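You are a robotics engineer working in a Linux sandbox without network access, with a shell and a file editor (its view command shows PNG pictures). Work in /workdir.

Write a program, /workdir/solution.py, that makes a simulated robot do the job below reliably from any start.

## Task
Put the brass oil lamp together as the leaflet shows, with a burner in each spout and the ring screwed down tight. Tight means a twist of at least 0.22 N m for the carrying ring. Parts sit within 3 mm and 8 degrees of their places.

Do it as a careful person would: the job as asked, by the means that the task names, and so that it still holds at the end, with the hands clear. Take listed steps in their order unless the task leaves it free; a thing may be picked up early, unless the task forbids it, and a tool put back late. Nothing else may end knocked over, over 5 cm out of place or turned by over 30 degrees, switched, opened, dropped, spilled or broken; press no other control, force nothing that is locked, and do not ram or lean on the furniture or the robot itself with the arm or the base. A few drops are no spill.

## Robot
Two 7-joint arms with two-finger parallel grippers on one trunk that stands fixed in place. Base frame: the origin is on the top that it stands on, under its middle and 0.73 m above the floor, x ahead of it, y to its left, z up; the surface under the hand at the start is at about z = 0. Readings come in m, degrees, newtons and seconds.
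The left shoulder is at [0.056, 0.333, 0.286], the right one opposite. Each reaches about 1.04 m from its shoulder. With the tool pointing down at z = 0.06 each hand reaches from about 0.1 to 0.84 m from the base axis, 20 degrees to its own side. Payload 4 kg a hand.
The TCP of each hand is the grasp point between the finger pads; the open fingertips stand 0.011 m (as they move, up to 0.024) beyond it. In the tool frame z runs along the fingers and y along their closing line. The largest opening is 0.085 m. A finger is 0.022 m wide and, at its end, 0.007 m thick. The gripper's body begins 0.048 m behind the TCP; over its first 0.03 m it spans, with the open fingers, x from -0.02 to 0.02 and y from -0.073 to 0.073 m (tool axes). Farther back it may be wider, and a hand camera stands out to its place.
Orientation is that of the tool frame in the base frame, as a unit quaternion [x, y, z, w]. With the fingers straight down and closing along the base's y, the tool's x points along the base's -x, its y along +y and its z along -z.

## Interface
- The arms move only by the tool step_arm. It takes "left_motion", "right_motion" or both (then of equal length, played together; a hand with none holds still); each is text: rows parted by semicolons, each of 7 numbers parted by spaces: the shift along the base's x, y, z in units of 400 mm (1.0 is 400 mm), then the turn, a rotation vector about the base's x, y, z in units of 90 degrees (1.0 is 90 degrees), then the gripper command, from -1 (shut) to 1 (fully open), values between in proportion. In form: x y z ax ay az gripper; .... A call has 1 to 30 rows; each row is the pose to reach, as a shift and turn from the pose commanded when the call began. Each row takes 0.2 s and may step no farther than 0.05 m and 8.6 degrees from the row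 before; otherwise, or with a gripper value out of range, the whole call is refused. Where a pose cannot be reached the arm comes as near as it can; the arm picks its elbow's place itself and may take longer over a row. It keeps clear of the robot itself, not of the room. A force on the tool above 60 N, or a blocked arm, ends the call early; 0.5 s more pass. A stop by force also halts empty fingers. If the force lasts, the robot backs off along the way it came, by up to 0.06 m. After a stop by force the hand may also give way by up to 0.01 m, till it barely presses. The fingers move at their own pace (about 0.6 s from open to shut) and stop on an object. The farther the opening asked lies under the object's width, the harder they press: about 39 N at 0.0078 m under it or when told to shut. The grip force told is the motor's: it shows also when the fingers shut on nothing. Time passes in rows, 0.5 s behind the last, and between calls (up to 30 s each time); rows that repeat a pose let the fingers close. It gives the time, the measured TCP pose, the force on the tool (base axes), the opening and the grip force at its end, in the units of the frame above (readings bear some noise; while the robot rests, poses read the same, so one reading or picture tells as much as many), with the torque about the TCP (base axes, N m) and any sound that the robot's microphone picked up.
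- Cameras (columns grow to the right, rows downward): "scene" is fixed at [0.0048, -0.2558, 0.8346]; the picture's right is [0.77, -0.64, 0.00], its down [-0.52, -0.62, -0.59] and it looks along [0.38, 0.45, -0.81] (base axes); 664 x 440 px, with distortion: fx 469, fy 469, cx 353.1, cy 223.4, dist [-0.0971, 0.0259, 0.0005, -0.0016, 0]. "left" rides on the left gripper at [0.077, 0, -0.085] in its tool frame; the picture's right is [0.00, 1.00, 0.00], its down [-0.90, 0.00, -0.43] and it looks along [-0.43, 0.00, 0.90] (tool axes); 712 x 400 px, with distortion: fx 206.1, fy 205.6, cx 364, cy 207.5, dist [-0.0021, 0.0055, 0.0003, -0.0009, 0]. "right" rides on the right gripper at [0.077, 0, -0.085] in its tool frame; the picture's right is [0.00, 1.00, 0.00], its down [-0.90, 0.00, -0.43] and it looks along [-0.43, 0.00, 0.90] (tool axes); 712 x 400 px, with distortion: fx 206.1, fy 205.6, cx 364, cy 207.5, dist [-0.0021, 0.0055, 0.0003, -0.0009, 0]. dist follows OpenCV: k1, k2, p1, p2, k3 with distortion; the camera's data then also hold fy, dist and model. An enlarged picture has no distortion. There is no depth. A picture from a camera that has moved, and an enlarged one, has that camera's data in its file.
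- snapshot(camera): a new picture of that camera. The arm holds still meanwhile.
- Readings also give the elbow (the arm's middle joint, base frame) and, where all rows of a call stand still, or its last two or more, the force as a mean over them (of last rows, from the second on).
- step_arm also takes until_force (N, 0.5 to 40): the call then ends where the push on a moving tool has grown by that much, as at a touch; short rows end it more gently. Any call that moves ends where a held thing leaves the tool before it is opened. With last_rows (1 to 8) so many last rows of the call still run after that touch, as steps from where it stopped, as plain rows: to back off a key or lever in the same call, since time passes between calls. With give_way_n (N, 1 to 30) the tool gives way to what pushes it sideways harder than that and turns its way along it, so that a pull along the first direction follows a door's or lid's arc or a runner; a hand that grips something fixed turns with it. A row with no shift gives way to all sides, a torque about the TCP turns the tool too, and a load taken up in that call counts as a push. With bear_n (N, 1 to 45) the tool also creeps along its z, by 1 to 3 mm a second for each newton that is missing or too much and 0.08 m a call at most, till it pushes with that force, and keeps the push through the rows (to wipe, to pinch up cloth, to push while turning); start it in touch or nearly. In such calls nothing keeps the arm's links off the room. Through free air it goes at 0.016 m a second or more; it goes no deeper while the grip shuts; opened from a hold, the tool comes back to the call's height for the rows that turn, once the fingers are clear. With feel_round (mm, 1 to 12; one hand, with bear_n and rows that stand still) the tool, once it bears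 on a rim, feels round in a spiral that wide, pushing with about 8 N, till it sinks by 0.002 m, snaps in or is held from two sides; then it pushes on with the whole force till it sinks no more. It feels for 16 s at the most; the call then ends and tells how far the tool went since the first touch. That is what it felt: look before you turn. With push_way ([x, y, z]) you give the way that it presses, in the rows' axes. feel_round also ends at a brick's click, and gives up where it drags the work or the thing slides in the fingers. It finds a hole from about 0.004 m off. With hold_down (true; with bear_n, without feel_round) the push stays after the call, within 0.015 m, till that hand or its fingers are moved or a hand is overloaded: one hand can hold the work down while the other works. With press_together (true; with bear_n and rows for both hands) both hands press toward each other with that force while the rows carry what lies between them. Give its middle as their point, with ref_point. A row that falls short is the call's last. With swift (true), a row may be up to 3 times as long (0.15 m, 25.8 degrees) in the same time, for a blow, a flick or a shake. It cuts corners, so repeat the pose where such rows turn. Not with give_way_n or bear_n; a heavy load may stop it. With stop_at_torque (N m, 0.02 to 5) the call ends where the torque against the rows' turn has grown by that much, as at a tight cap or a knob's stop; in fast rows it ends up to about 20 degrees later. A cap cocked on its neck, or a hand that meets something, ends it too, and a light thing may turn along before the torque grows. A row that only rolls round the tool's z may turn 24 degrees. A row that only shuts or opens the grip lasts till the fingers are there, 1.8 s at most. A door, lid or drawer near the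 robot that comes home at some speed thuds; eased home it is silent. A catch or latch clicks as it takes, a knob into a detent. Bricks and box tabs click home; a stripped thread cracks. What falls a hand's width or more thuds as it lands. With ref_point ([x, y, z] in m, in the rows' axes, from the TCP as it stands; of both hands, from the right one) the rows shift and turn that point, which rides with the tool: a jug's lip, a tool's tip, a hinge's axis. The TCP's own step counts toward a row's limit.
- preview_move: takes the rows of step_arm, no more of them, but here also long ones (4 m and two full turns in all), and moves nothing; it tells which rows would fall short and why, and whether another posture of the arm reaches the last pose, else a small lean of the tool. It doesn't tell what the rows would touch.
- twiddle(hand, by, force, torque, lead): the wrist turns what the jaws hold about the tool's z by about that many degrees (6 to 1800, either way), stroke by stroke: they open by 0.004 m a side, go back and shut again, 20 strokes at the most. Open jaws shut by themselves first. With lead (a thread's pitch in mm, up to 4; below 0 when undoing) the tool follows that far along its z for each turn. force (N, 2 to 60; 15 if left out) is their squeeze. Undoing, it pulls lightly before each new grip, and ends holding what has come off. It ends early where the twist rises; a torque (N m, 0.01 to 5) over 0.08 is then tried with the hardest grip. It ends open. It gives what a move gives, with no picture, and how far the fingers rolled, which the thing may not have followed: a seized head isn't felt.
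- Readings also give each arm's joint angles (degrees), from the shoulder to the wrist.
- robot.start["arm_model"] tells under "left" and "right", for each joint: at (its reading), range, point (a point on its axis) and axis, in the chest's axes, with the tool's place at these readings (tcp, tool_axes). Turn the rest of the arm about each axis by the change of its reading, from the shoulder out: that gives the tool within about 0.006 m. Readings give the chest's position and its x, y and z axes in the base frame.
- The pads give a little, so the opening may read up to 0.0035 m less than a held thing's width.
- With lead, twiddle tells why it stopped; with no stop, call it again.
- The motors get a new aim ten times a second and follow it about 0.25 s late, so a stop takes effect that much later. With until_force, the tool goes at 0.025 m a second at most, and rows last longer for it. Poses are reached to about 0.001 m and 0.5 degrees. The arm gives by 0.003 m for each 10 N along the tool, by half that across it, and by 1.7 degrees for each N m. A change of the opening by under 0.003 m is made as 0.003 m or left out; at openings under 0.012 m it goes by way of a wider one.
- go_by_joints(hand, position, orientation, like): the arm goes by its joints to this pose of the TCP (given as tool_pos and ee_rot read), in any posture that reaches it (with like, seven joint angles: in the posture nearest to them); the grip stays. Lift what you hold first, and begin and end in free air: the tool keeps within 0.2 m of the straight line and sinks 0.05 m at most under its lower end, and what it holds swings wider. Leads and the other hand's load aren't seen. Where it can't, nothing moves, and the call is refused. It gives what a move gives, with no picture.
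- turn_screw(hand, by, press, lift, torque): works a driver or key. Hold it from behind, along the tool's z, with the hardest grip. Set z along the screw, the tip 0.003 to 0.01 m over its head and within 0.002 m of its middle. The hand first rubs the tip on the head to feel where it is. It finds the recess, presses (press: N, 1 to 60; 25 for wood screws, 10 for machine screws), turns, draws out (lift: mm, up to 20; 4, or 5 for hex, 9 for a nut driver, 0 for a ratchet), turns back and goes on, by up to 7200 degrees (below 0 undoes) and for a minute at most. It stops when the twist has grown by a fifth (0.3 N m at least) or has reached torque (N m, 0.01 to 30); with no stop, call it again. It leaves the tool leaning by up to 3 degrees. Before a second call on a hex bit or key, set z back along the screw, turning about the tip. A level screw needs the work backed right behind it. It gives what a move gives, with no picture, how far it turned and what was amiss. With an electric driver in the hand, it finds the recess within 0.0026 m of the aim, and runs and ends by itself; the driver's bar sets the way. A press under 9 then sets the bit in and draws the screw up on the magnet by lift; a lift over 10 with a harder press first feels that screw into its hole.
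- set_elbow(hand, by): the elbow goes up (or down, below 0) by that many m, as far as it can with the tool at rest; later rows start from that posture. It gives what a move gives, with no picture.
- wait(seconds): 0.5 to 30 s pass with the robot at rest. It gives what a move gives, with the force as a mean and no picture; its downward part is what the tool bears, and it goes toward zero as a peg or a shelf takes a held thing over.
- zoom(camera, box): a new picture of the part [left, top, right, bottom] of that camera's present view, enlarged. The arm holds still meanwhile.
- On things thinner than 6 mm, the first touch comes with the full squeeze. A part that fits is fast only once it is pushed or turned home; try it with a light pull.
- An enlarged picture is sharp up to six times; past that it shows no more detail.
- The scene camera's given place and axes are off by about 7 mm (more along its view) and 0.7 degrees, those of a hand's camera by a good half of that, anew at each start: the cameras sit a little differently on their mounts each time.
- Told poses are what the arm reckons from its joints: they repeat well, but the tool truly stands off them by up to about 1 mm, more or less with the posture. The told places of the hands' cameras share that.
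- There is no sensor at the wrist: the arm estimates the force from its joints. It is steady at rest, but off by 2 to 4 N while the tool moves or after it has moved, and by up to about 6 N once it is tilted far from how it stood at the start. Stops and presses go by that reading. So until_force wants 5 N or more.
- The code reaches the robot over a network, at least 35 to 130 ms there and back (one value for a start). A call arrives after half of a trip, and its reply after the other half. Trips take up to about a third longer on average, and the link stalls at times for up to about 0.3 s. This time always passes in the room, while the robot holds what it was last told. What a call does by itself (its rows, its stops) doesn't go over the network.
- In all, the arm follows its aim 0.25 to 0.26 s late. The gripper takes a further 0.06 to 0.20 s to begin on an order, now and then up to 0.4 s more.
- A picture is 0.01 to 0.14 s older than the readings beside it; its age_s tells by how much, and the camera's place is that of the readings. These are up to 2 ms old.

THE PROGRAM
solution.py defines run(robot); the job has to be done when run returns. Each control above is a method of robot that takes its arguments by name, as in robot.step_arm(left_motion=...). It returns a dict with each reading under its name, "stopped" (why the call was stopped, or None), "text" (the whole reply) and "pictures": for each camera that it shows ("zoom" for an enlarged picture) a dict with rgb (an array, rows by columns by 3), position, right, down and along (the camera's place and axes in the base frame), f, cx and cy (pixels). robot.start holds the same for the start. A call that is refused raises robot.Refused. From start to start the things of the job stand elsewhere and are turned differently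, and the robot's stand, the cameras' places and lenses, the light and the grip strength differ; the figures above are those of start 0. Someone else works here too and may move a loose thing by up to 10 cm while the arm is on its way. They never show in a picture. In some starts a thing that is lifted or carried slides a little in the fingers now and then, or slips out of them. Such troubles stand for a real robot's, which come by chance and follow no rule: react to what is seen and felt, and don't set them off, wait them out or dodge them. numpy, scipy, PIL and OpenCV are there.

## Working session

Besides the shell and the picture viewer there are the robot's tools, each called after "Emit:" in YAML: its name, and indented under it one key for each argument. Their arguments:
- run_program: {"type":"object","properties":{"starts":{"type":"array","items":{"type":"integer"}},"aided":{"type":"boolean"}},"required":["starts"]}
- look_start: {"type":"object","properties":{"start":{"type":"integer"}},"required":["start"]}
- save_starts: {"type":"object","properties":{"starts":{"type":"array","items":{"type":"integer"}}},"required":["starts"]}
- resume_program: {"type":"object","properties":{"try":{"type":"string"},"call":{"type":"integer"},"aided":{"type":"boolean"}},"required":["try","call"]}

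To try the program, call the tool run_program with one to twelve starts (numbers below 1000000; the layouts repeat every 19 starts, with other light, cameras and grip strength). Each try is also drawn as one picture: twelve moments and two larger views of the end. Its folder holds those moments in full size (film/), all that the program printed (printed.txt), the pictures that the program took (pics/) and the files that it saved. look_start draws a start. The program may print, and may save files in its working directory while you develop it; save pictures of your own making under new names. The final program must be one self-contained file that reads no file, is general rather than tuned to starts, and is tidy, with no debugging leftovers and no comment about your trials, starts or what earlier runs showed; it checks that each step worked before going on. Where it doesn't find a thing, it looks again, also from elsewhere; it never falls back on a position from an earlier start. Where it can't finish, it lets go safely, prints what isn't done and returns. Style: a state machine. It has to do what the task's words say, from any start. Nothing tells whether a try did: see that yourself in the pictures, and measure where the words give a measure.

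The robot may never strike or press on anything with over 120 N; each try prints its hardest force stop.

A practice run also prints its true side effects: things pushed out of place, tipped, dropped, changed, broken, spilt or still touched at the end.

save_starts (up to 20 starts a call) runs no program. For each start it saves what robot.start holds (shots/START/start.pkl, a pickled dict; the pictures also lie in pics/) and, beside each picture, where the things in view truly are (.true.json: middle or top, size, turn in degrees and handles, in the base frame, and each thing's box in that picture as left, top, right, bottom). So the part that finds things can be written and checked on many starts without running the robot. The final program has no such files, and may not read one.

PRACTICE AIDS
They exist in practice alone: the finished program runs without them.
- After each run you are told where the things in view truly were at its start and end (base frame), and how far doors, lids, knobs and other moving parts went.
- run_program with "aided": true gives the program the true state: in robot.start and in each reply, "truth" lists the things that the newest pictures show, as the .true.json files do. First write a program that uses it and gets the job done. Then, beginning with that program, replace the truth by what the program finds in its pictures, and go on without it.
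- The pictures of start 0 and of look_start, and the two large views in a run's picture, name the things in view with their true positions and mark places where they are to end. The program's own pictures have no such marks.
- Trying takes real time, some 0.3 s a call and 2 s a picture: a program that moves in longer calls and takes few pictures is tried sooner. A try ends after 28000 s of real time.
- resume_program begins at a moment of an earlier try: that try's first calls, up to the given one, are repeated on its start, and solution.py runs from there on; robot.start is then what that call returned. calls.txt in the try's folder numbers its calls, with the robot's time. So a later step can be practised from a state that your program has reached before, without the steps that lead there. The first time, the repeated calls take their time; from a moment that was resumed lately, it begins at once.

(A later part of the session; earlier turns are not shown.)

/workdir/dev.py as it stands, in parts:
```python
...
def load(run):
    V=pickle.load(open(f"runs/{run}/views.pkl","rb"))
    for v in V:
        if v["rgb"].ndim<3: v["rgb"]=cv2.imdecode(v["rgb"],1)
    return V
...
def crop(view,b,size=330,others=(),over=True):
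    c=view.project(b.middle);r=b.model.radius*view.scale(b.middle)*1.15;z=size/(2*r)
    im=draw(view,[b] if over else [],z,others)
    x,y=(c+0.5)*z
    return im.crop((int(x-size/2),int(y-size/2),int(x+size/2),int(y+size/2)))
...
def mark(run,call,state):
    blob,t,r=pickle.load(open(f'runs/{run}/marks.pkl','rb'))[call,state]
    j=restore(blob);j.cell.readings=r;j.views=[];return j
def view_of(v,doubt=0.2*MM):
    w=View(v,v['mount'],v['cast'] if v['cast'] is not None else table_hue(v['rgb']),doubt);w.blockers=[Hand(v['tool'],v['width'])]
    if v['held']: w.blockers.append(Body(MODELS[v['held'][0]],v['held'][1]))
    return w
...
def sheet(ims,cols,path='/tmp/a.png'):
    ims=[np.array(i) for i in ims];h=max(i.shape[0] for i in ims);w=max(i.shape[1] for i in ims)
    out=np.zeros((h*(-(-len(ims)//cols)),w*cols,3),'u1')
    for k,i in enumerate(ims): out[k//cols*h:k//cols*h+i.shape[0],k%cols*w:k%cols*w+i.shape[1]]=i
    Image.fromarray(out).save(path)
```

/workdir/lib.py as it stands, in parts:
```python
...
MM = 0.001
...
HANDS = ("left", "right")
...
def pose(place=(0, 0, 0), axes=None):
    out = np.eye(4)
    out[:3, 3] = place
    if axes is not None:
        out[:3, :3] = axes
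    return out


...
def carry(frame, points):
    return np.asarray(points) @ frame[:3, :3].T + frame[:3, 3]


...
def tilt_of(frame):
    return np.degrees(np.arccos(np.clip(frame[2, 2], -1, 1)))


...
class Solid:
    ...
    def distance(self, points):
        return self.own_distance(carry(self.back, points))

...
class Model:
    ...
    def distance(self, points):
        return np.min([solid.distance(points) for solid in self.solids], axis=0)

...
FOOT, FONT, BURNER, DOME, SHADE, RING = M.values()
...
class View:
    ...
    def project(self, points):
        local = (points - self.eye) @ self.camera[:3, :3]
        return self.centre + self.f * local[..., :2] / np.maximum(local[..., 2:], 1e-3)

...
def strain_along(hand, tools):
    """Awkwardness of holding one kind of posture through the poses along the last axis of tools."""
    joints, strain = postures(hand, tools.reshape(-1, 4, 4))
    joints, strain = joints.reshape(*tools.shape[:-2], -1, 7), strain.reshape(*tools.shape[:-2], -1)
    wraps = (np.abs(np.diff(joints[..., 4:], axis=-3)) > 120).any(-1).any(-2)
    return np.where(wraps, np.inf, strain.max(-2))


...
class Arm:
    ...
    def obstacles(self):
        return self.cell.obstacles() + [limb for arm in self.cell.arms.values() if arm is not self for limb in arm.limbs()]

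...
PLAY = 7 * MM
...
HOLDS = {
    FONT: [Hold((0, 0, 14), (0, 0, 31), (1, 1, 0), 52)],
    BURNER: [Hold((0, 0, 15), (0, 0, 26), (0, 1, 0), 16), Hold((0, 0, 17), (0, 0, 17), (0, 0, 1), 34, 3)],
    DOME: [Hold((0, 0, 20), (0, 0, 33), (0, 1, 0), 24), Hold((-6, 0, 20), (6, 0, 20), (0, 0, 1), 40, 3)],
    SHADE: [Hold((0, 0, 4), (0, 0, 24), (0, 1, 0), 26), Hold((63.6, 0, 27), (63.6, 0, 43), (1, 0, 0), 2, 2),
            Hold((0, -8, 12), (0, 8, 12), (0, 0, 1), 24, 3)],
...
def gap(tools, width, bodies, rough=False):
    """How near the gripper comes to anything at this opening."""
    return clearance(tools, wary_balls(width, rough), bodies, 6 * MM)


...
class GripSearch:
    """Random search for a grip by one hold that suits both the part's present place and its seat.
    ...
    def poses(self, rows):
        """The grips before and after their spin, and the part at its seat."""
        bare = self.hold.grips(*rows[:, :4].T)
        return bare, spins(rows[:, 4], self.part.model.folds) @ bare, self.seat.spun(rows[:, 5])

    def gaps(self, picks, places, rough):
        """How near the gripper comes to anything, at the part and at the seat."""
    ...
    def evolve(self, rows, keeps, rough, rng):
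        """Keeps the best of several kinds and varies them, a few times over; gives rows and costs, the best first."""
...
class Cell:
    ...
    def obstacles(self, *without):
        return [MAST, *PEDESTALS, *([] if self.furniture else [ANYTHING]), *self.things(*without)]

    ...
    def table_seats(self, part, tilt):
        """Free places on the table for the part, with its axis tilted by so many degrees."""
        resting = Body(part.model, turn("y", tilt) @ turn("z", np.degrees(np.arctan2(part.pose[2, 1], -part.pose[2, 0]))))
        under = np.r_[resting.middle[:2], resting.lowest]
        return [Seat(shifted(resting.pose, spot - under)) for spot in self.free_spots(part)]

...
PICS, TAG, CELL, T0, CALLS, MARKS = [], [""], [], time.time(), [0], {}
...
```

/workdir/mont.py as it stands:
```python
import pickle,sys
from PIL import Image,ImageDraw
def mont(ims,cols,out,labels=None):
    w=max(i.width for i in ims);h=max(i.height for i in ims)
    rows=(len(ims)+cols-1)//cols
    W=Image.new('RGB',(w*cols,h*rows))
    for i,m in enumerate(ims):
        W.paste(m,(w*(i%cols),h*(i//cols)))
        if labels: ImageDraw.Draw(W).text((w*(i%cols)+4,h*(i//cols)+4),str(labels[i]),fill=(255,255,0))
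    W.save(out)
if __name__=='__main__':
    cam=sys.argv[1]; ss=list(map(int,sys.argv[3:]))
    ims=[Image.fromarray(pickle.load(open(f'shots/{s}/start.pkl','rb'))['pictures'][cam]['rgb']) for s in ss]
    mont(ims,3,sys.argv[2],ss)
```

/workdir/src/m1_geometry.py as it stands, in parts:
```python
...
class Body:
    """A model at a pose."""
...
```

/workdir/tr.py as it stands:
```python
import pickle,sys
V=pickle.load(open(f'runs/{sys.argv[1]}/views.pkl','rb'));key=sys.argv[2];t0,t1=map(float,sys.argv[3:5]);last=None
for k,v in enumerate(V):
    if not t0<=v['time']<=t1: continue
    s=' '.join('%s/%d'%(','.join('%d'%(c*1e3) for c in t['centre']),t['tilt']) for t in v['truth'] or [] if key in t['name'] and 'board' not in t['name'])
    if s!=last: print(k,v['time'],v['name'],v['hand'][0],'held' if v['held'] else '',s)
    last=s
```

```bash
cd /workdir; export PYTHONPATH=$PYTHONPATH:/workdir; f() { sed 's/np.float64//g; s/  */ /g' | cut -c1-170; }; for s in 31 36; do echo "--- $s"; grep -B32 -A3 "TROUBLE the fingers did not" runs/039_start$s/log.txt | grep -v -E "on lamp|travel (left|right)|  grip " | f; done; echo --- 53; grep -B24 -A3 "TROUBLE a burner" runs/039_start53/log.txt | grep -v -E "travel (left|right)|  grip |turned" | f
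```

```text
--- 31
 926.8 1041 472 == INSERT
 933.3 1047 476 stopped: touch [ 412.08 -319.61 44.08] [ 1.6 -0.8 1.5] 0.044
 933.3 1047 476 lower -9.0 -> -0.7 [-0.27 0.41] [ 1.6 -0.8 1.5] [-0.03 0.2 0.35]
 933.3 1047 476 == RELEASE
 937.0 1049 478 == CHOOSE
 943.2 1054 482 inspect ring [(0.92)] [ 419.54 -301. 32.37] 0.1
 943.2 1054 482 == PLAN
 943.2 1055 482 plan ring True right 1.3 [397.82 124.85 210.2 ] 0
 943.2 1055 482 == PICK
 950.0 1060 485 refit ring 0.86 0.92 [-0.35 -0.28 -0.13] 0.1 deg
 952.1 1062 487 refit ring 0.89 0.94 [-0.01 -0.06 -0.04] 0.0 deg
 955.6 1064 489 at grip [-0.37 -0.63 0.37] mm [ 0.1 -0.04 -0.19] deg [ 0. -1.7 0.7]
 956.8 1066 490 shut 0.008 24.5 [ 0.3 -0.8 1.3] [ 0.81 -0.31 0.07] mm [ 0.1 -0.04 -0.19] deg
 959.1 1070 492 in hand ring 0.96 [-0.27 0.52 -0.1 ] mm [ 0.03 -0.39 0.03] deg 0.008
 959.1 1070 492 == AIM
 959.1 1070 492 seat cost 2.4 [397.82 124.85 210.2 ]
 978.5 1100 502 refit foot 0.92 0.92 [-0.12 0.57 -1.63] 0.1 deg
 978.5 1100 502 lamp [-0.3 0.65 -1.63] 0.0 deg
 978.5 1101 503 in hand ring 0.91 [-0.22 -0.03 7.58] mm [ 0.3 -0.86 -0.8 ] deg 0.0077
 978.5 1101 503 == INSERT
 987.1 1110 507 stopped: touch [397.08 124.29 283.38] [ 0.6 -1.3 0.8] 0.0077
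 987.1 1110 507 lower -6.0 -> 9.5 [-0.32 -0.64] [ 0.6 -1.3 0.8] [ 0.32 -0.05 -0.05]
 987.1 1110 507 == SCREW
 990.0 1117 508 turned 70 total 70 z 283.0 wrist -51 [ 2.1 -2.3 11.6] [ 0.32 -0.12 -0.05] 0.0077
 990.0 1117 508 == SCREW
 993.9 1122 511 before [ 0.6 -1.4 -0.1]
 995.5 1123 512 regrip [ 0.6 -1.4 -0.2]
 995.5 1123 512 TROUBLE the fingers did not get round the ring
 995.5 1123 512 == RECOVER
1001.2 1126 515 == SURVEY
--- 36
 903.9 1012 433 == INSERT
 908.4 1016 435 stopped: touch [419.03 370.88 40.2 ] [2.3 1.4 0.6] 0.044
 908.4 1016 435 lower -9.0 -> -0.2 [-0.03 -0.52] [2.3 1.4 0.6] [ 0.07 0.08 -0.15]
 908.4 1016 435 == RELEASE
 912.1 1019 437 == CHOOSE
 918.6 1024 441 inspect ring [(0.92)] [420.23 352.62 32.84] 0.2
 918.6 1024 441 == PLAN
 918.6 1025 441 plan ring True left 0.5 [393. -70.54 210.22] 0
 918.6 1025 441 == PICK
 925.3 1030 444 refit ring 0.93 0.93 [ 0.01 -0.33 0.03] 0.2 deg
 927.4 1032 446 refit ring 0.88 0.93 [ 0. -0.03 -0.07] 0.1 deg
 931.0 1034 448 at grip [-0.03 -0.02 -0.62] mm [-0.11 -0.31 -0.24] deg [1.4 0.9 1.6]
 932.2 1035 449 shut 0.0078 27.4 [1.4 1. 1.7] [-0.02 -0.12 -0.62] mm [ 0. -0.3 -0.12] deg
 934.6 1039 451 in hand ring 0.97 [-0.11 0.21 4.26] mm [-0.12 -1.85 -0.34] deg 0.0078
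 934.6 1039 451 == AIM
 934.6 1039 451 seat cost 2.3 [393. -70.54 210.22]
 951.3 1062 458 refit foot 0.90 0.93 [0.01 0.45 0.11] 0.3 deg
 951.3 1062 458 lamp [ 0.12 -0.14 0.11] 0.0 deg
 951.3 1065 459 in hand ring 0.85 [-0.29 -0.2 -0.25] mm [-0. -0.71 -0.02] deg 0.0078
 951.3 1065 459 == INSERT
 961.2 1076 463 stopped: touch [394.33 -70.62 281.8 ] [0.9 2. 1. ] 0.0078
 961.2 1076 463 lower -6.0 -> 9.6 [ 1.58 -0.27] [0.9 2. 1. ] [-0.36 0.19 0.32]
 961.2 1076 463 == SCREW
 964.0 1085 464 turned 70 total 70 z 281.6 wrist -59 [-0.5 -0.7 8.9] [-0.44 0.28 -0.12] 0.0078
 964.0 1085 464 == SCREW
 968.2 1091 467 before [0.9 2. 0.7]
 969.8 1092 468 regrip [ 0.5 0.9 -0.8]
 969.8 1092 468 TROUBLE the fingers did not get round the ring
 969.8 1092 468 == RECOVER
 975.2 1095 471 == SURVEY
--- 53
1175.9 1393 615 before [-1.2 -1.3 1.3]
1177.4 1396 616 regrip [ 1.2 -0.7 0.9]
1182.1 1409 617 stopped: stopped in row 17 (right hand): the torque grew by the amount asked; the commanded pose is now the measured one [ 391.4 -122.19 276.27] [-1.3 0.5
1182.1 1409 617 == TIGHTEN
1193.4 1430 625 == CHECK
1206.8 1441 633 refit foot 0.95 0.94 [ 0.15 -0.08 0.04] 0.1 deg
1206.8 1441 633 lamp [ 0.15 -0.08 0.04] 0.0 deg
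1206.8 1441 633 on lamp? font 0.95 0.99 [ 392.55 -121.84 100.6 ] -105
1206.8 1441 633 on lamp? burner 0.79 0.90 [ 375.77 -185.42 124.11] -105
1206.8 1442 633 on lamp? burner 0.83 0.93 [ 456.56 -139.12 124.22] -15
1206.8 1442 633 on lamp? burner 0.78 0.90 [409.43 -58.51 124.09] 75
1206.8 1442 633 on lamp? burner 0.38 0.20 [ 327.54 -104.93 124.49] 165
1206.8 1442 633 on lamp? dome 0.88 0.99 [ 392.6 -122.04 146.07] 0
1206.8 1442 633 on lamp? shade holder 0.88 0.87 [ 392.55 -121.86 186.07] -105
1206.8 1443 633 on lamp? ring 0.90 0.95 [ 392.23 -122.39 210.31] 147
1206.8 1443 633 TROUBLE a burner is not on the lamp
1206.8 1443 633 == RECOVER
1210.6 1445 634 == SURVEY
```

```bash
cd /workdir; export PYTHONPATH=$PYTHONPATH:/workdir; python tr.py 039_start31 ring 950 1010; python tr.py 039_start36 ring 930 990; for d in runs/03[4789]*; do echo -n "${d#runs/} "; grep -B1 -A1 "== SCREW" $d/log.txt | head -3 | sed 's/  */ /g' | awk '/lower/{printf "%s %s %s %s ",$7,$8,$9,$10} /turned/{printf "z %s ",$9}'; grep -B2 "== SCREW" $d/log.txt | head -1 | sed 's/  */ /g' | cut -d' ' -f7-10 | tr '\n' ' '; grep "turned" $d/log.txt | tail -1 | awk '{printf "end: %s z %s", $7,$9}'; grep "in hand ring" $d/log.txt | tail -2 | sed 's/.*ring//; s/mm.*//; s/  */ /g' | tr '\n' ' '; echo; done
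cat > /tmp/r.py <<'E'
from dev import *
ims=[]
for run,t0,t1 in (('039_start31',958,980),('039_start36',933,952)):
    V=[v for v in load(run) if t0<v['time']<t1 and v['held']]
    H=[v for v in V if 1][0],V[-1]
    for k,v in enumerate(H):
        w=view_of(v);w.blockers.pop()
        j=mark(run,*[m for m in pickle.load(open(f'runs/{run}/marks.pkl','rb')) if m[1]==('AIM','INSERT')[k]][-1])
        b=Body(RING,v['tool']@j.arm.held.pose);ims.append(crop(w,b,560))
sheet(ims,2)
E
python /tmp/r.py
```

```text
152 950.0 PICK r  418,-300,31/0
154 959.1 PICK r held 418,-301,67/0
155 968.1 AIM r held 396,124,316/2
156 972.1 AIM r held 346,174,276/3
157 975.6 AIM r held 497,25,276/2
158 978.5 AIM r held 397,124,275/2
160 1006.7 SURVEY r  504,117,15/82
146 934.6 PICK l held 420,352,67/0
147 945.0 AIM l held 293,30,282/2
148 948.4 AIM l held 292,-170,282/2
149 951.3 AIM l held 393,-70,282/2
151 979.1 SURVEY l  519,-219,32/79
034_start0 5.6 [ 0.56 -0.15] 140.42 282.68] [0.3 1.3 end: 1425 z 276.9 0.93 [-0.1 -0.05 -0.02]   0.86 [-0.32 -0.52 -0.17]  
034_start10 6.3 [-0.36 -0.19] [ z 283.4 -82.89 283.69] [ 1.2 end: 805 z 276.1 0.92 [ 0.17 -0.15 0.14]   0.92 [-0.03 0.12 0.01]  
034_start12 5.7 [-0.37 -0.27] [-2.2 z 282.1 [396.27 125.62 282.36] [-2.2 end: 1392 z 277.0 0.94 [-0.05 -0.41 0.01]   0.93 [-0.47 0.15 -0.25]  
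034_start4 5.6 [ 0.89 -0.05] z 281.9 [310.96 101.79 282.21] [ end: 1395 z 277.0 0.93 [-0.11 0.59 -0.03]   0.95 [ 0.17 -0.1 0.09]  
034_start6 7.0 [-0.79 0.04] [ 158.16 289.73] [ 0. end: 1393 z 276.0 0.98 [-0.12 0.73 -0.01]   0.90 [-1.57 -0.3 6.73]  
034_start7 6.4 [-0.24 1.06] [-0.4 z 281.8 [ 360.59 -169.12 282.32] end: 70 z 281.8 0.91 [0.2 0.06 0.19]   0.88 [-0.02 0.22 0.03]  
034_start8 5.2 [-0.31 -0.53] [ z 281.7 [ 378.11 -130.48 282.06] end: 1390 z 274.9 0.91 [ 0. -0.17 0.04]   0.90 [0.06 0.31 0.05]  
034_start9 
037_start24 9.4 [-0.91 0.53] [-0.5 z 287.8 [318.78 94.86 288.09] [-0.5 end: 1461 z 280.3 0.87 [-0.15 -0.17 0.02]   0.89 [-0.02 0.46 0.12]  
037_start26 4.6 [0.1 0.91] [0. z 281.3 [ 359.55 -167.77 281.58] end: 1456 z 275.4 0.93 [-0.34 0.73 -0.1 ]   0.94 [ 0.01 -0.5 0.06]  
037_start28 6.1 [-0.62 0.55] [-0.7 z 281.9 [319.05 100.49 282.2 ] end: 1466 z 275.1 0.91 [-0.17 -0.1 -0.04]   0.94 [ 0.08 -0.15 0.14]  
037_start32 5.1 [-1.43 -1.09] [-4.1 z 280.3 [397.01 147.03 280.63] [-4.1 end: 1466 z 275.1 0.96 [-0.3 0.1 -0.09]   0.95 [0.09 0.06 0.07]  
037_start33 5.4 [0.64 0.49] [ z 281.3 [317.28 -88.97 281.65] [ end: 1458 z 275.8 0.94 [ 0.15 -0.02 0.08]   0.88 [0.2 0.21 0.08]  
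037_start34 
037_start35 5.5 [ 0.99 -0.43] [ 329.94 -110.64 285.47] end: 1460 z 274.7 0.89 [ 0.23 -0.12 0.17]   0.89 [-0.41 0.43 4.79]  
037_start37 5.5 [-0.08 0.12] [ z 281.9 [ 295.96 -132.59 282.09] end: 1457 z 276.3 0.94 [-0.03 0.22 0.04]   0.88 [-0.22 -0.07 -0.09]  
038_start19 5.5 [0.26 0.46] [ 141.11 270.9 ] [ end: 1455 z 274.4 0.91 [-0.56 0.34 -0.39]   0.84 [-0.02 -0.25 -0.06]  
038_start20 3.8 [ 1.61 -0.35] z 273.6 [ 355.25 -140.58 273.82] end: 1457 z 275.2 0.95 [-0.2 0.29 -0.15]   0.93 [-0.3 0.14 2.9 ]  
038_start21 7.1 [ 1.07 -0.85] z 271.7 [346.66 -66.64 271.86] [-2.1 end: 1457 z 274.9 0.94 [-0.18 -0.12 -0.07]   0.88 [-0.84 0.18 -0.54]  
038_start22  0.93 [ 0.3 -0.48 0.62]   0.82 [0.11 0.35 0.17]  
038_start23  0.94 [-0.23 -0.51 0.21]   0.97 [-1.65 0.08 -0.75]  
038_start25 3.5 [-0.91 -0.2 ] z 272.4 [377.75 157.91 272.82] [-1.4 end: 1457 z 275.3 0.95 [-0.2 -0.12 -0.11]   0.93 [ 1.94 -0.17 1.37]  
038_start27 5.9 [1. 0.83] [0.4 z 273.0 [ 378.72 -130.15 273.29] end: 1461 z 277.1 1.00 [-0.44 0.41 -0.27]   0.89 [-0.23 0.05 -0.19]  
038_start29 1.5 [0.09 0.18] [-1.4 z 272.6 [405.41 -80.91 272.87] [-1.4 end: 1461 z 274.7 0.96 [0.03 0.13 0.06]   0.95 [-0.16 -0.43 3.85]  
039_start30 4.2 [-0.18 -0.39] [-1.8 z 271.6 [405.39 142.61 271.88] [-1.8 end: 1460 z 275.1 0.97 [0.1 0.06 0.2 ]   0.98 [-0.28 0.01 -0.19]  
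039_start31 9.5 [-0.32 -0.64] [ z 283.0 [397.08 124.29 283.38] [ end: 70 z 283.0 0.96 [-0.27 0.52 -0.1 ]   0.91 [-0.22 -0.03 7.58]  
039_start36 9.6 [ 1.58 -0.27] z 281.6 [394.33 -70.62 281.8 ] end: 70 z 281.6 0.97 [-0.11 0.21 4.26]   0.85 [-0.29 -0.2 -0.25]  
039_start41 6.4 [ 0.52 -0.54] z 271.8 [337.32 120.96 272.13] [ end: 1465 z 273.5 0.93 [-0.17 -0.2 -0.05]   0.91 [-0.53 0.36 -0.3 ]  
039_start42 4.6 [0.03 0.17] [1. z 273.6 [311.38 101.26 273.94] [1. end: 1462 z 277.4 0.97 [-0.16 -0.1 0.06]   0.93 [-0. 0.23 0.01]  
039_start45 5.6 [1.08 0.23] [ z 285.5 [ 359.19 -168.23 285.83] end: 1464 z 276.2 0.97 [-0.21 -0.62 9.96]   0.93 [0.21 0.39 3.19]  
039_start47 6.6 [-0.2 -0.17] [ z 273.1 99.32 273.52] [ 0.1 end: 1463 z 273.4 0.93 [-0.31 0.03 -0.13]   0.92 [ 0.06 -0.19 0.04]  
039_start53 3.4 [-0.07 -1.71] [-1.7 z 272.2 391.5 -122.89 272.37] [-1.7 end: 1458 z 276.2 0.93 [-0.24 -0.08 -0.19]   0.93 [ 0.03 -0.21 1.54]  
```

View /tmp/a.png

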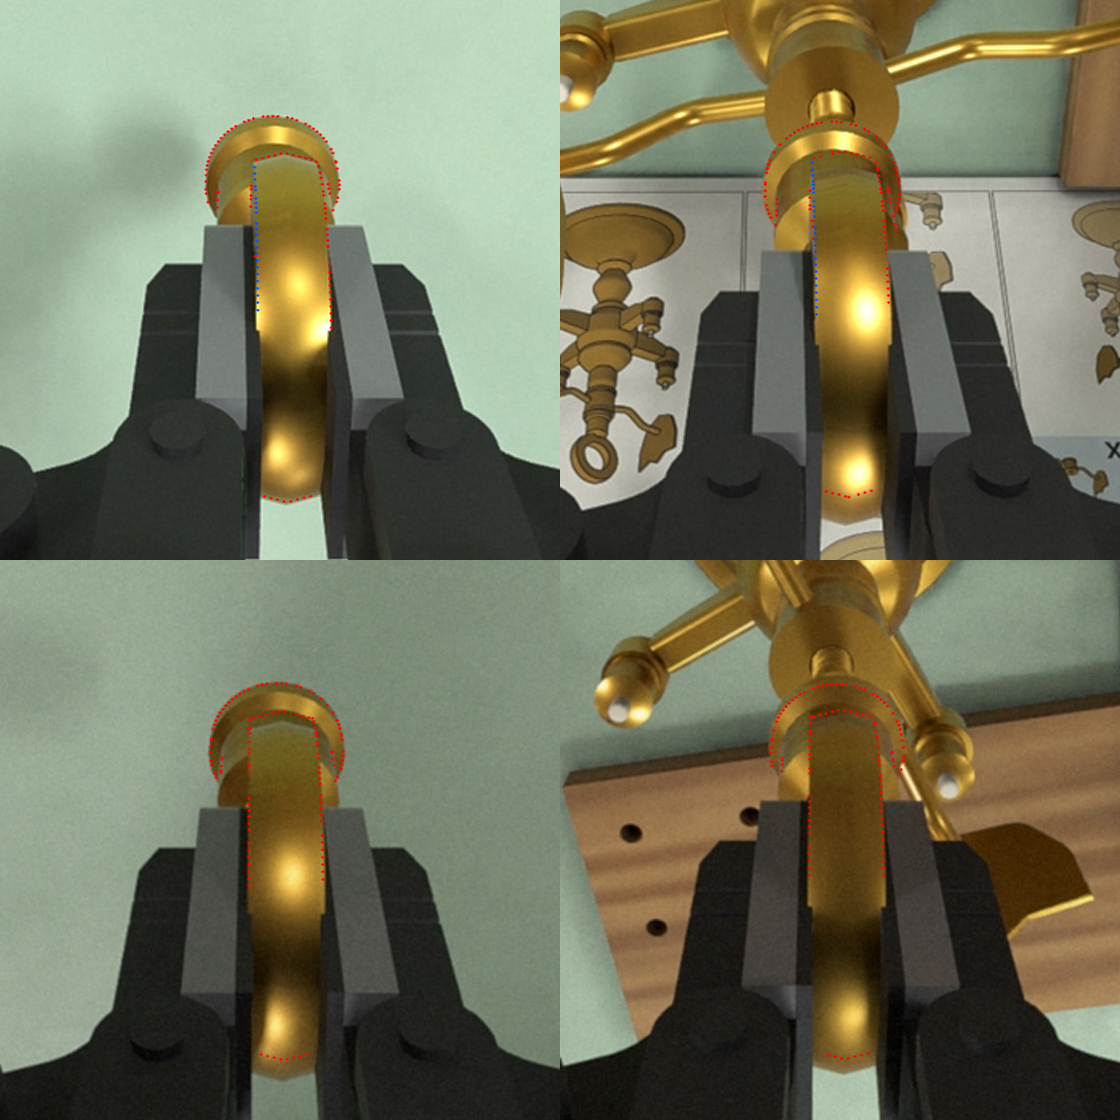

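```bash
cd /workdir; ls runs/039_start31/film | head -20; python - <<'E'
import pickle
V=pickle.load(open('/workdir/runs/039_start31/views.pkl','rb'))
print([t for t in V[158]['truth'] if 'ring' in t['name']], V[158]['tool'][:3,3], V[158]['held'][1][:3,3])
V=pickle.load(open('/workdir/runs/039_start36/views.pkl','rb'))
print([t for t in V[149]['truth'] if 'ring' in t['name']], V[149]['tool'][:3,3], V[149]['held'][1][:3,3])
E
cat /tmp/v2.py
```

```text
00_0s.png
01_55s.png
02_133s.png
03_216s.png
04_336s.png
05_524s.png
06_722s.png
07_937s.png
08_1166s.png
09_1467s.png
10_1818s.png
11_2206s.png
[{'name': 'carrying ring', 'centre': [0.397, 0.124, 0.275], 'size': [0.044, 0.021, 0.063], 'yaw': 0.0, 'tilt': 2, 'foot_top_z': [0.243, 0.308]}] [0.39797976 0.12388982 0.3047806 ] [0.3982758  0.12461079 0.24703654]
[{'name': 'carrying ring', 'centre': [0.393, -0.07, 0.282], 'size': [0.044, 0.021, 0.063], 'yaw': 82.0, 'tilt': 2, 'foot_top_z': [0.25, 0.315]}] [ 0.39313237 -0.07052166  0.30990024] [ 0.3934335  -0.0704077   0.24775445]
from dev import *
import sys,glob
inv={v:k for k,v in dict(foot='foot',font='font',burner='burner',dome='dome',shade='shade holder',ring='ring').items()}
for run in sys.argv[1:]:
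    V=pickle.load(open(f'runs/{run}/views.pkl','rb'));last=None;out=[]
    for k,v in enumerate(V):
        if v['held'] and v['truth']:
            b=Body(MODELS[v['held'][0]],v['held'][1]);c=[t for t in v['truth'] if NAMES.get(t['name'])==inv[b.model.name]]
            if not c: continue
            t=min(c,key=lambda t:np.linalg.norm(np.array(t['centre'])-b.middle));d=(np.array(t['centre'])-b.middle)*1e3;dt=t['tilt']-tilt_of(b.pose)
            key=(v['time']//40,b.model.name,int(dt//2))
            if (abs(dt)>3 or np.abs(d).max()>3) and key!=last: out.append('%d:%s t=%d %s dtilt %.0f d=%s'%(k,b.model.name,v['time'],v['name'],dt,d.round()));last=key
    print(run,*out,sep='\n   ')
```

```bash
cd /workdir; export PYTHONPATH=$PYTHONPATH:/workdir; f() { sed 's/np.float64//g; s/  */ /g' | cut -c1-170; }; awk '$1>1001 && $1<1130' runs/039_start31/log.txt | grep -E "found|inspect|grip ring" | head -14 | f;  awk '$1>975' runs/039_start36/log.txt | grep -E "found|inspect|grip ring" | head -24 | f; cat > /tmp/r.py <<'E'
from dev import *
ims=[]
for run,t0,t1,spot in (('039_start31',1001,1040,(0.504,0.117,0.015)),('039_start36',975,1010,(0.519,-0.219,0.032))):
    V=[v for v in load(run) if t0<v['time']<t1 and v['rgb'].shape[1]>1000][:4]
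    for v in V:
        w=view_of(v);x,y=w.project(np.array(spot));ims.append(Image.fromarray(v['rgb']).crop((x-130,y-130,x+130,y+130)).resize((330,330)))
sheet(ims,4)
E
python /tmp/r.py
```

```text
1037.5 1169 544 found ring [505.17 117.33 14.81] 82
1070.2 1190 554 inspect ring [(0.94)] [504.54 118.57 14.23] 81.9
1070.2 1199 554 grip ring 8 cost 39.8 left gap [2.54 2.41] [ 80. 0. 4. 1. 330. 18.] cover 0.86
1070.2 1200 554 grip ring 8 cost 42.1 left gap [3.94 1.21] [ 47. 1. 2. 1. -81. 19.] cover 0.50
1070.2 1202 554 grip ring 8 cost 41.8 right gap [3.89 1.07] [-48. 0. 4. 3. 262. 344.] cover 0.53
1070.2 1203 554 grip ring 8 cost 40.0 left gap [2.78 1.86] [-79. 1. 5. 0. 229. 208.] cover 0.92
1070.2 1206 554 grip ring 8 cost 9.4 left gap [3.69 1.91] [-69. 1. 4. 1. 128. 44.] cover 0.78
1070.2 1210 554 grip ring 8 cost 11.6 left gap [3.83 1.45] [-55. 0. 3. 1. 102. 30.] cover 0.56
1070.2 1212 554 grip ring 64 cost 76.1 left gap [-3.58 5.15] [139. 0. 3. 7. 270. 140.] cover 0.73
1070.2 1213 554 grip ring 64 cost 77.1 left gap [-3.22 6. ] [140. 0. 2. 9. 71. -88.] cover 0.44
1070.2 1217 554 grip ring 64 cost 76.7 left gap [-3.29 6. ] [-42. 0. 2. 4. 221. 141.] cover 0.42
1070.2 1218 554 grip ring 64 cost 77.0 left gap [-3.51 6. ] [-42. 0. 2. 5. 202. 182.] cover 0.51
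1070.2 1220 554 grip ring 64 cost 87.4 right gap [-3.47 5.53] [-41. 0. 3. 7. 105. 108.] cover 0.67
1070.2 1221 554 grip ring 64 cost 77.1 left gap [-3.5 6. ] [-41. 0. 2. 6. 114. 73.] cover 0.51
1015.4 1137 504 found ring None None
1063.1 1182 535 found ring None None
1114.3 1228 566 found ring None None
1162.8 1273 597 found ring [ 312.28 -653.97 18.19] 115
1183.4 1285 602 inspect ring [(0.0), 0] [ 312.87 -655.11 17.73] 116.3
1187.8 1288 604 inspect ring [(0.04), 0] [ 312.94 -652.56 16.78] 112.7
1224.8 1329 635 found ring [ 321.79 -637.68 41.22] 36
1248.1 1343 641 inspect ring [(0.0), 0] [ 321.21 -639.65 42.1 ] 37.2
1252.6 1347 643 inspect ring [(0.0), 0] [ 321.22 -639.88 41.94] 37.1
1291.6 1391 674 found ring None None
1343.5 1440 706 found ring None None
1391.8 1486 737 found ring None None
1441.8 1537 769 found ring None None
1491.5 1583 801 found ring None None
1535.9 1628 831 found ring None None
1582.3 1675 861 found ring None None
1631.6 1721 892 found ring [ 465.05 -674.36 63.43] 134
1648.2 1732 896 inspect ring [(0.32), 0] [ 464.68 -673.49 64.4 ] 135.1
1652.0 1735 898 inspect ring [(0.21), 0] [ 464.68 -673.49 64.4 ] 135.1
```

View /tmp/a.png

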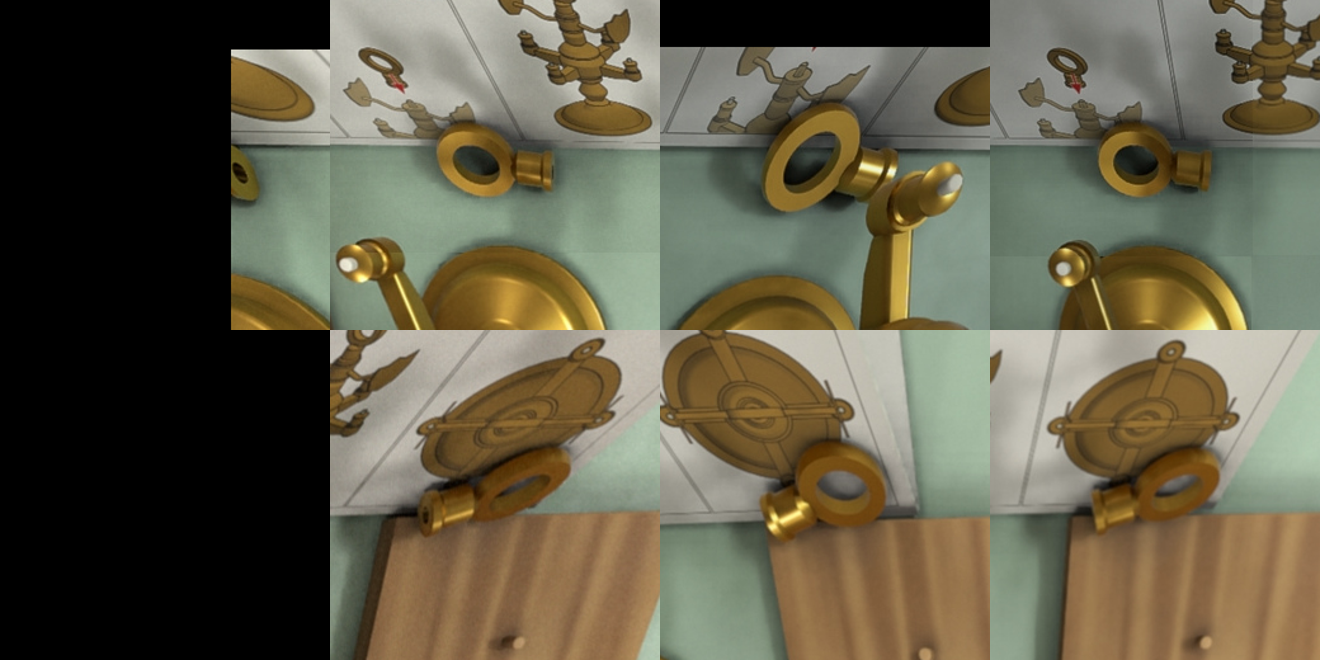

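```bash
cd /workdir; export PYTHONPATH=$PYTHONPATH:/workdir; cat > /tmp/p31.py <<'E'
from dev import *
import lib,time
run='039_start31'
K=[k for k in pickle.load(open(f'runs/{run}/marks.pkl','rb')) if k[1]=='PLAN' and k[0]>550]
j=mark(run,*K[0]);lib.CELL[:]=[j.cell];c=j.cell;p=j.part
print(p.pose, c.furniture[0].pose[:3,3], min(c.furniture[0].distance(carry(p.pose,RING.sparse))))
seats=c.table_seats(p,tilt_of(p.pose));print([s.pose[:3,3] for s in seats])
for hold in HOLDS[RING]:
    G=GripSearch(p,hold,seats[0],c.obstacles(p),c.arms)
    rows=c.rng.uniform([-180,0,0,-0.01,0,0],[180,2,0.02,0.01,360,360],(4000,6));rows[:,1]//=1
    rows,costs=G.evolve(rows,(200,)*5,True,c.rng);r0=costs[0]
    rows,costs=G.evolve(rows[:200],(24,18,12,8,5),False,c.rng)
    _,(g,),(s,)=G.poses(rows[:1]);T=p.pose@g
    print(hold.width,'rough %.1f fine %.1f'%(r0,costs[0]),rows[0]*[1,1,1e3,1e3,1,1],G.gaps(T[None],(s@g)[None],False).ravel()*1e3,'z',T[:3,2],'x',T[:3,0],[round(strain_along(h,t[None,None]).min(),1) for h in HANDS for t in (T,s@g)])
    print('    ',[(b.model.name,round(min(gap((T@pose((0,0,-k)))[None],hold.width*MM+2*PLAY,[b])[0] for k in (0,.025,.06))*1e3,1)) for b in c.obstacles(p)[3:]])
E
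python /tmp/p31.py
```

```text
[[ 0.78  0.61  0.13  0.5 ]
 [-0.19  0.03  0.98  0.09]
 [ 0.6  -0.79  0.14  0.01]
 [ 0.    0.    0.    1.  ]] [0.61 0.1  0.  ] 0.0036783075906939105
[array([0.35, 0.52, 0.01]), array([0.33, 0.54, 0.01]), array([ 0.39, -0.3 ,  0.01]), array([0.35, 0.54, 0.01])]
44 rough 75.6 fine 76.7 [-45.51   1.   -17.94  -2.61 183.74 -83.  ] [4.95 5.75] z [ 0.35 -0.67 -0.66] x [ 0.52  0.72 -0.45] [np.float64(0.9), np.float64(0.0), np.float64(inf), np.float64(inf)]
     [('leaflet', np.float64(5.0)), ('burner board', np.float64(5.0)), ('pegged board', np.float64(5.0)), ('foot', np.float64(5.0)), ('font', np.float64(5.0)), ('burner', np.float64(5.0)), ('burner', np.float64(5.0)), ('burner', np.float64(5.0)), ('burner', np.float64(5.0)), ('dome', np.float64(5.0)), ('shade holder', np.float64(5.0))]
64 rough 5.9 fine 75.4 [-41.07   0.     2.66   6.45 178.57  74.05] [-3.41  5.74] z [-0.18  0.16 -0.97] x [-0.97  0.1   0.2 ] [np.float64(0.1), np.float64(0.0), np.float64(0.0), np.float64(inf)]
     [('leaflet', np.float64(-3.1)), ('burner board', np.float64(6.0)), ('pegged board', np.float64(6.0)), ('foot', np.float64(6.0)), ('font', np.float64(-3.2)), ('burner', np.float64(6.0)), ('burner', np.float64(6.0)), ('burner', np.float64(6.0)), ('burner', np.float64(6.0)), ('dome', np.float64(0.1)), ('shade holder', np.float64(3.5))]
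19 rough 78.8 fine 82.2 [-21.38   0.    -6.98  18.27 116.34  87.87] [4.09 6.  ] z [ 0.1  -0.9  -0.42] x [-0.62 -0.39  0.68] [np.float64(0.0), np.float64(0.0), np.float64(inf), np.float64(inf)]
     [('leaflet', np.float64(6.0)), ('burner board', np.float64(6.0)), ('pegged board', np.float64(6.0)), ('foot', np.float64(4.1)), ('font', np.float64(6.0)), ('burner', np.float64(6.0)), ('burner', np.float64(6.0)), ('burner', np.float64(6.0)), ('burner', np.float64(6.0)), ('dome', np.float64(6.0)), ('shade holder', np.float64(6.0))]
8 rough 173.4 fine 308.3 [-57.     1.     3.76  -1.21 241.98 180.08] [-92.38   1.23] z [-0.72 -0.37 -0.58] x [-0.31  0.93 -0.21] [np.float64(2.5), np.float64(0.1), np.float64(inf), np.float64(inf)]
     [('leaflet', np.float64(-92.4)), ('burner board', np.float64(-0.4)), ('pegged board', np.float64(-0.4)), ('foot', np.float64(-0.4)), ('font', np.float64(-0.4)), ('burner', np.float64(-0.4)), ('burner', np.float64(-0.4)), ('burner', np.float64(-0.4)), ('burner', np.float64(-0.4)), ('dome', np.float64(-0.4)), ('shade holder', np.float64(-0.4))]
```

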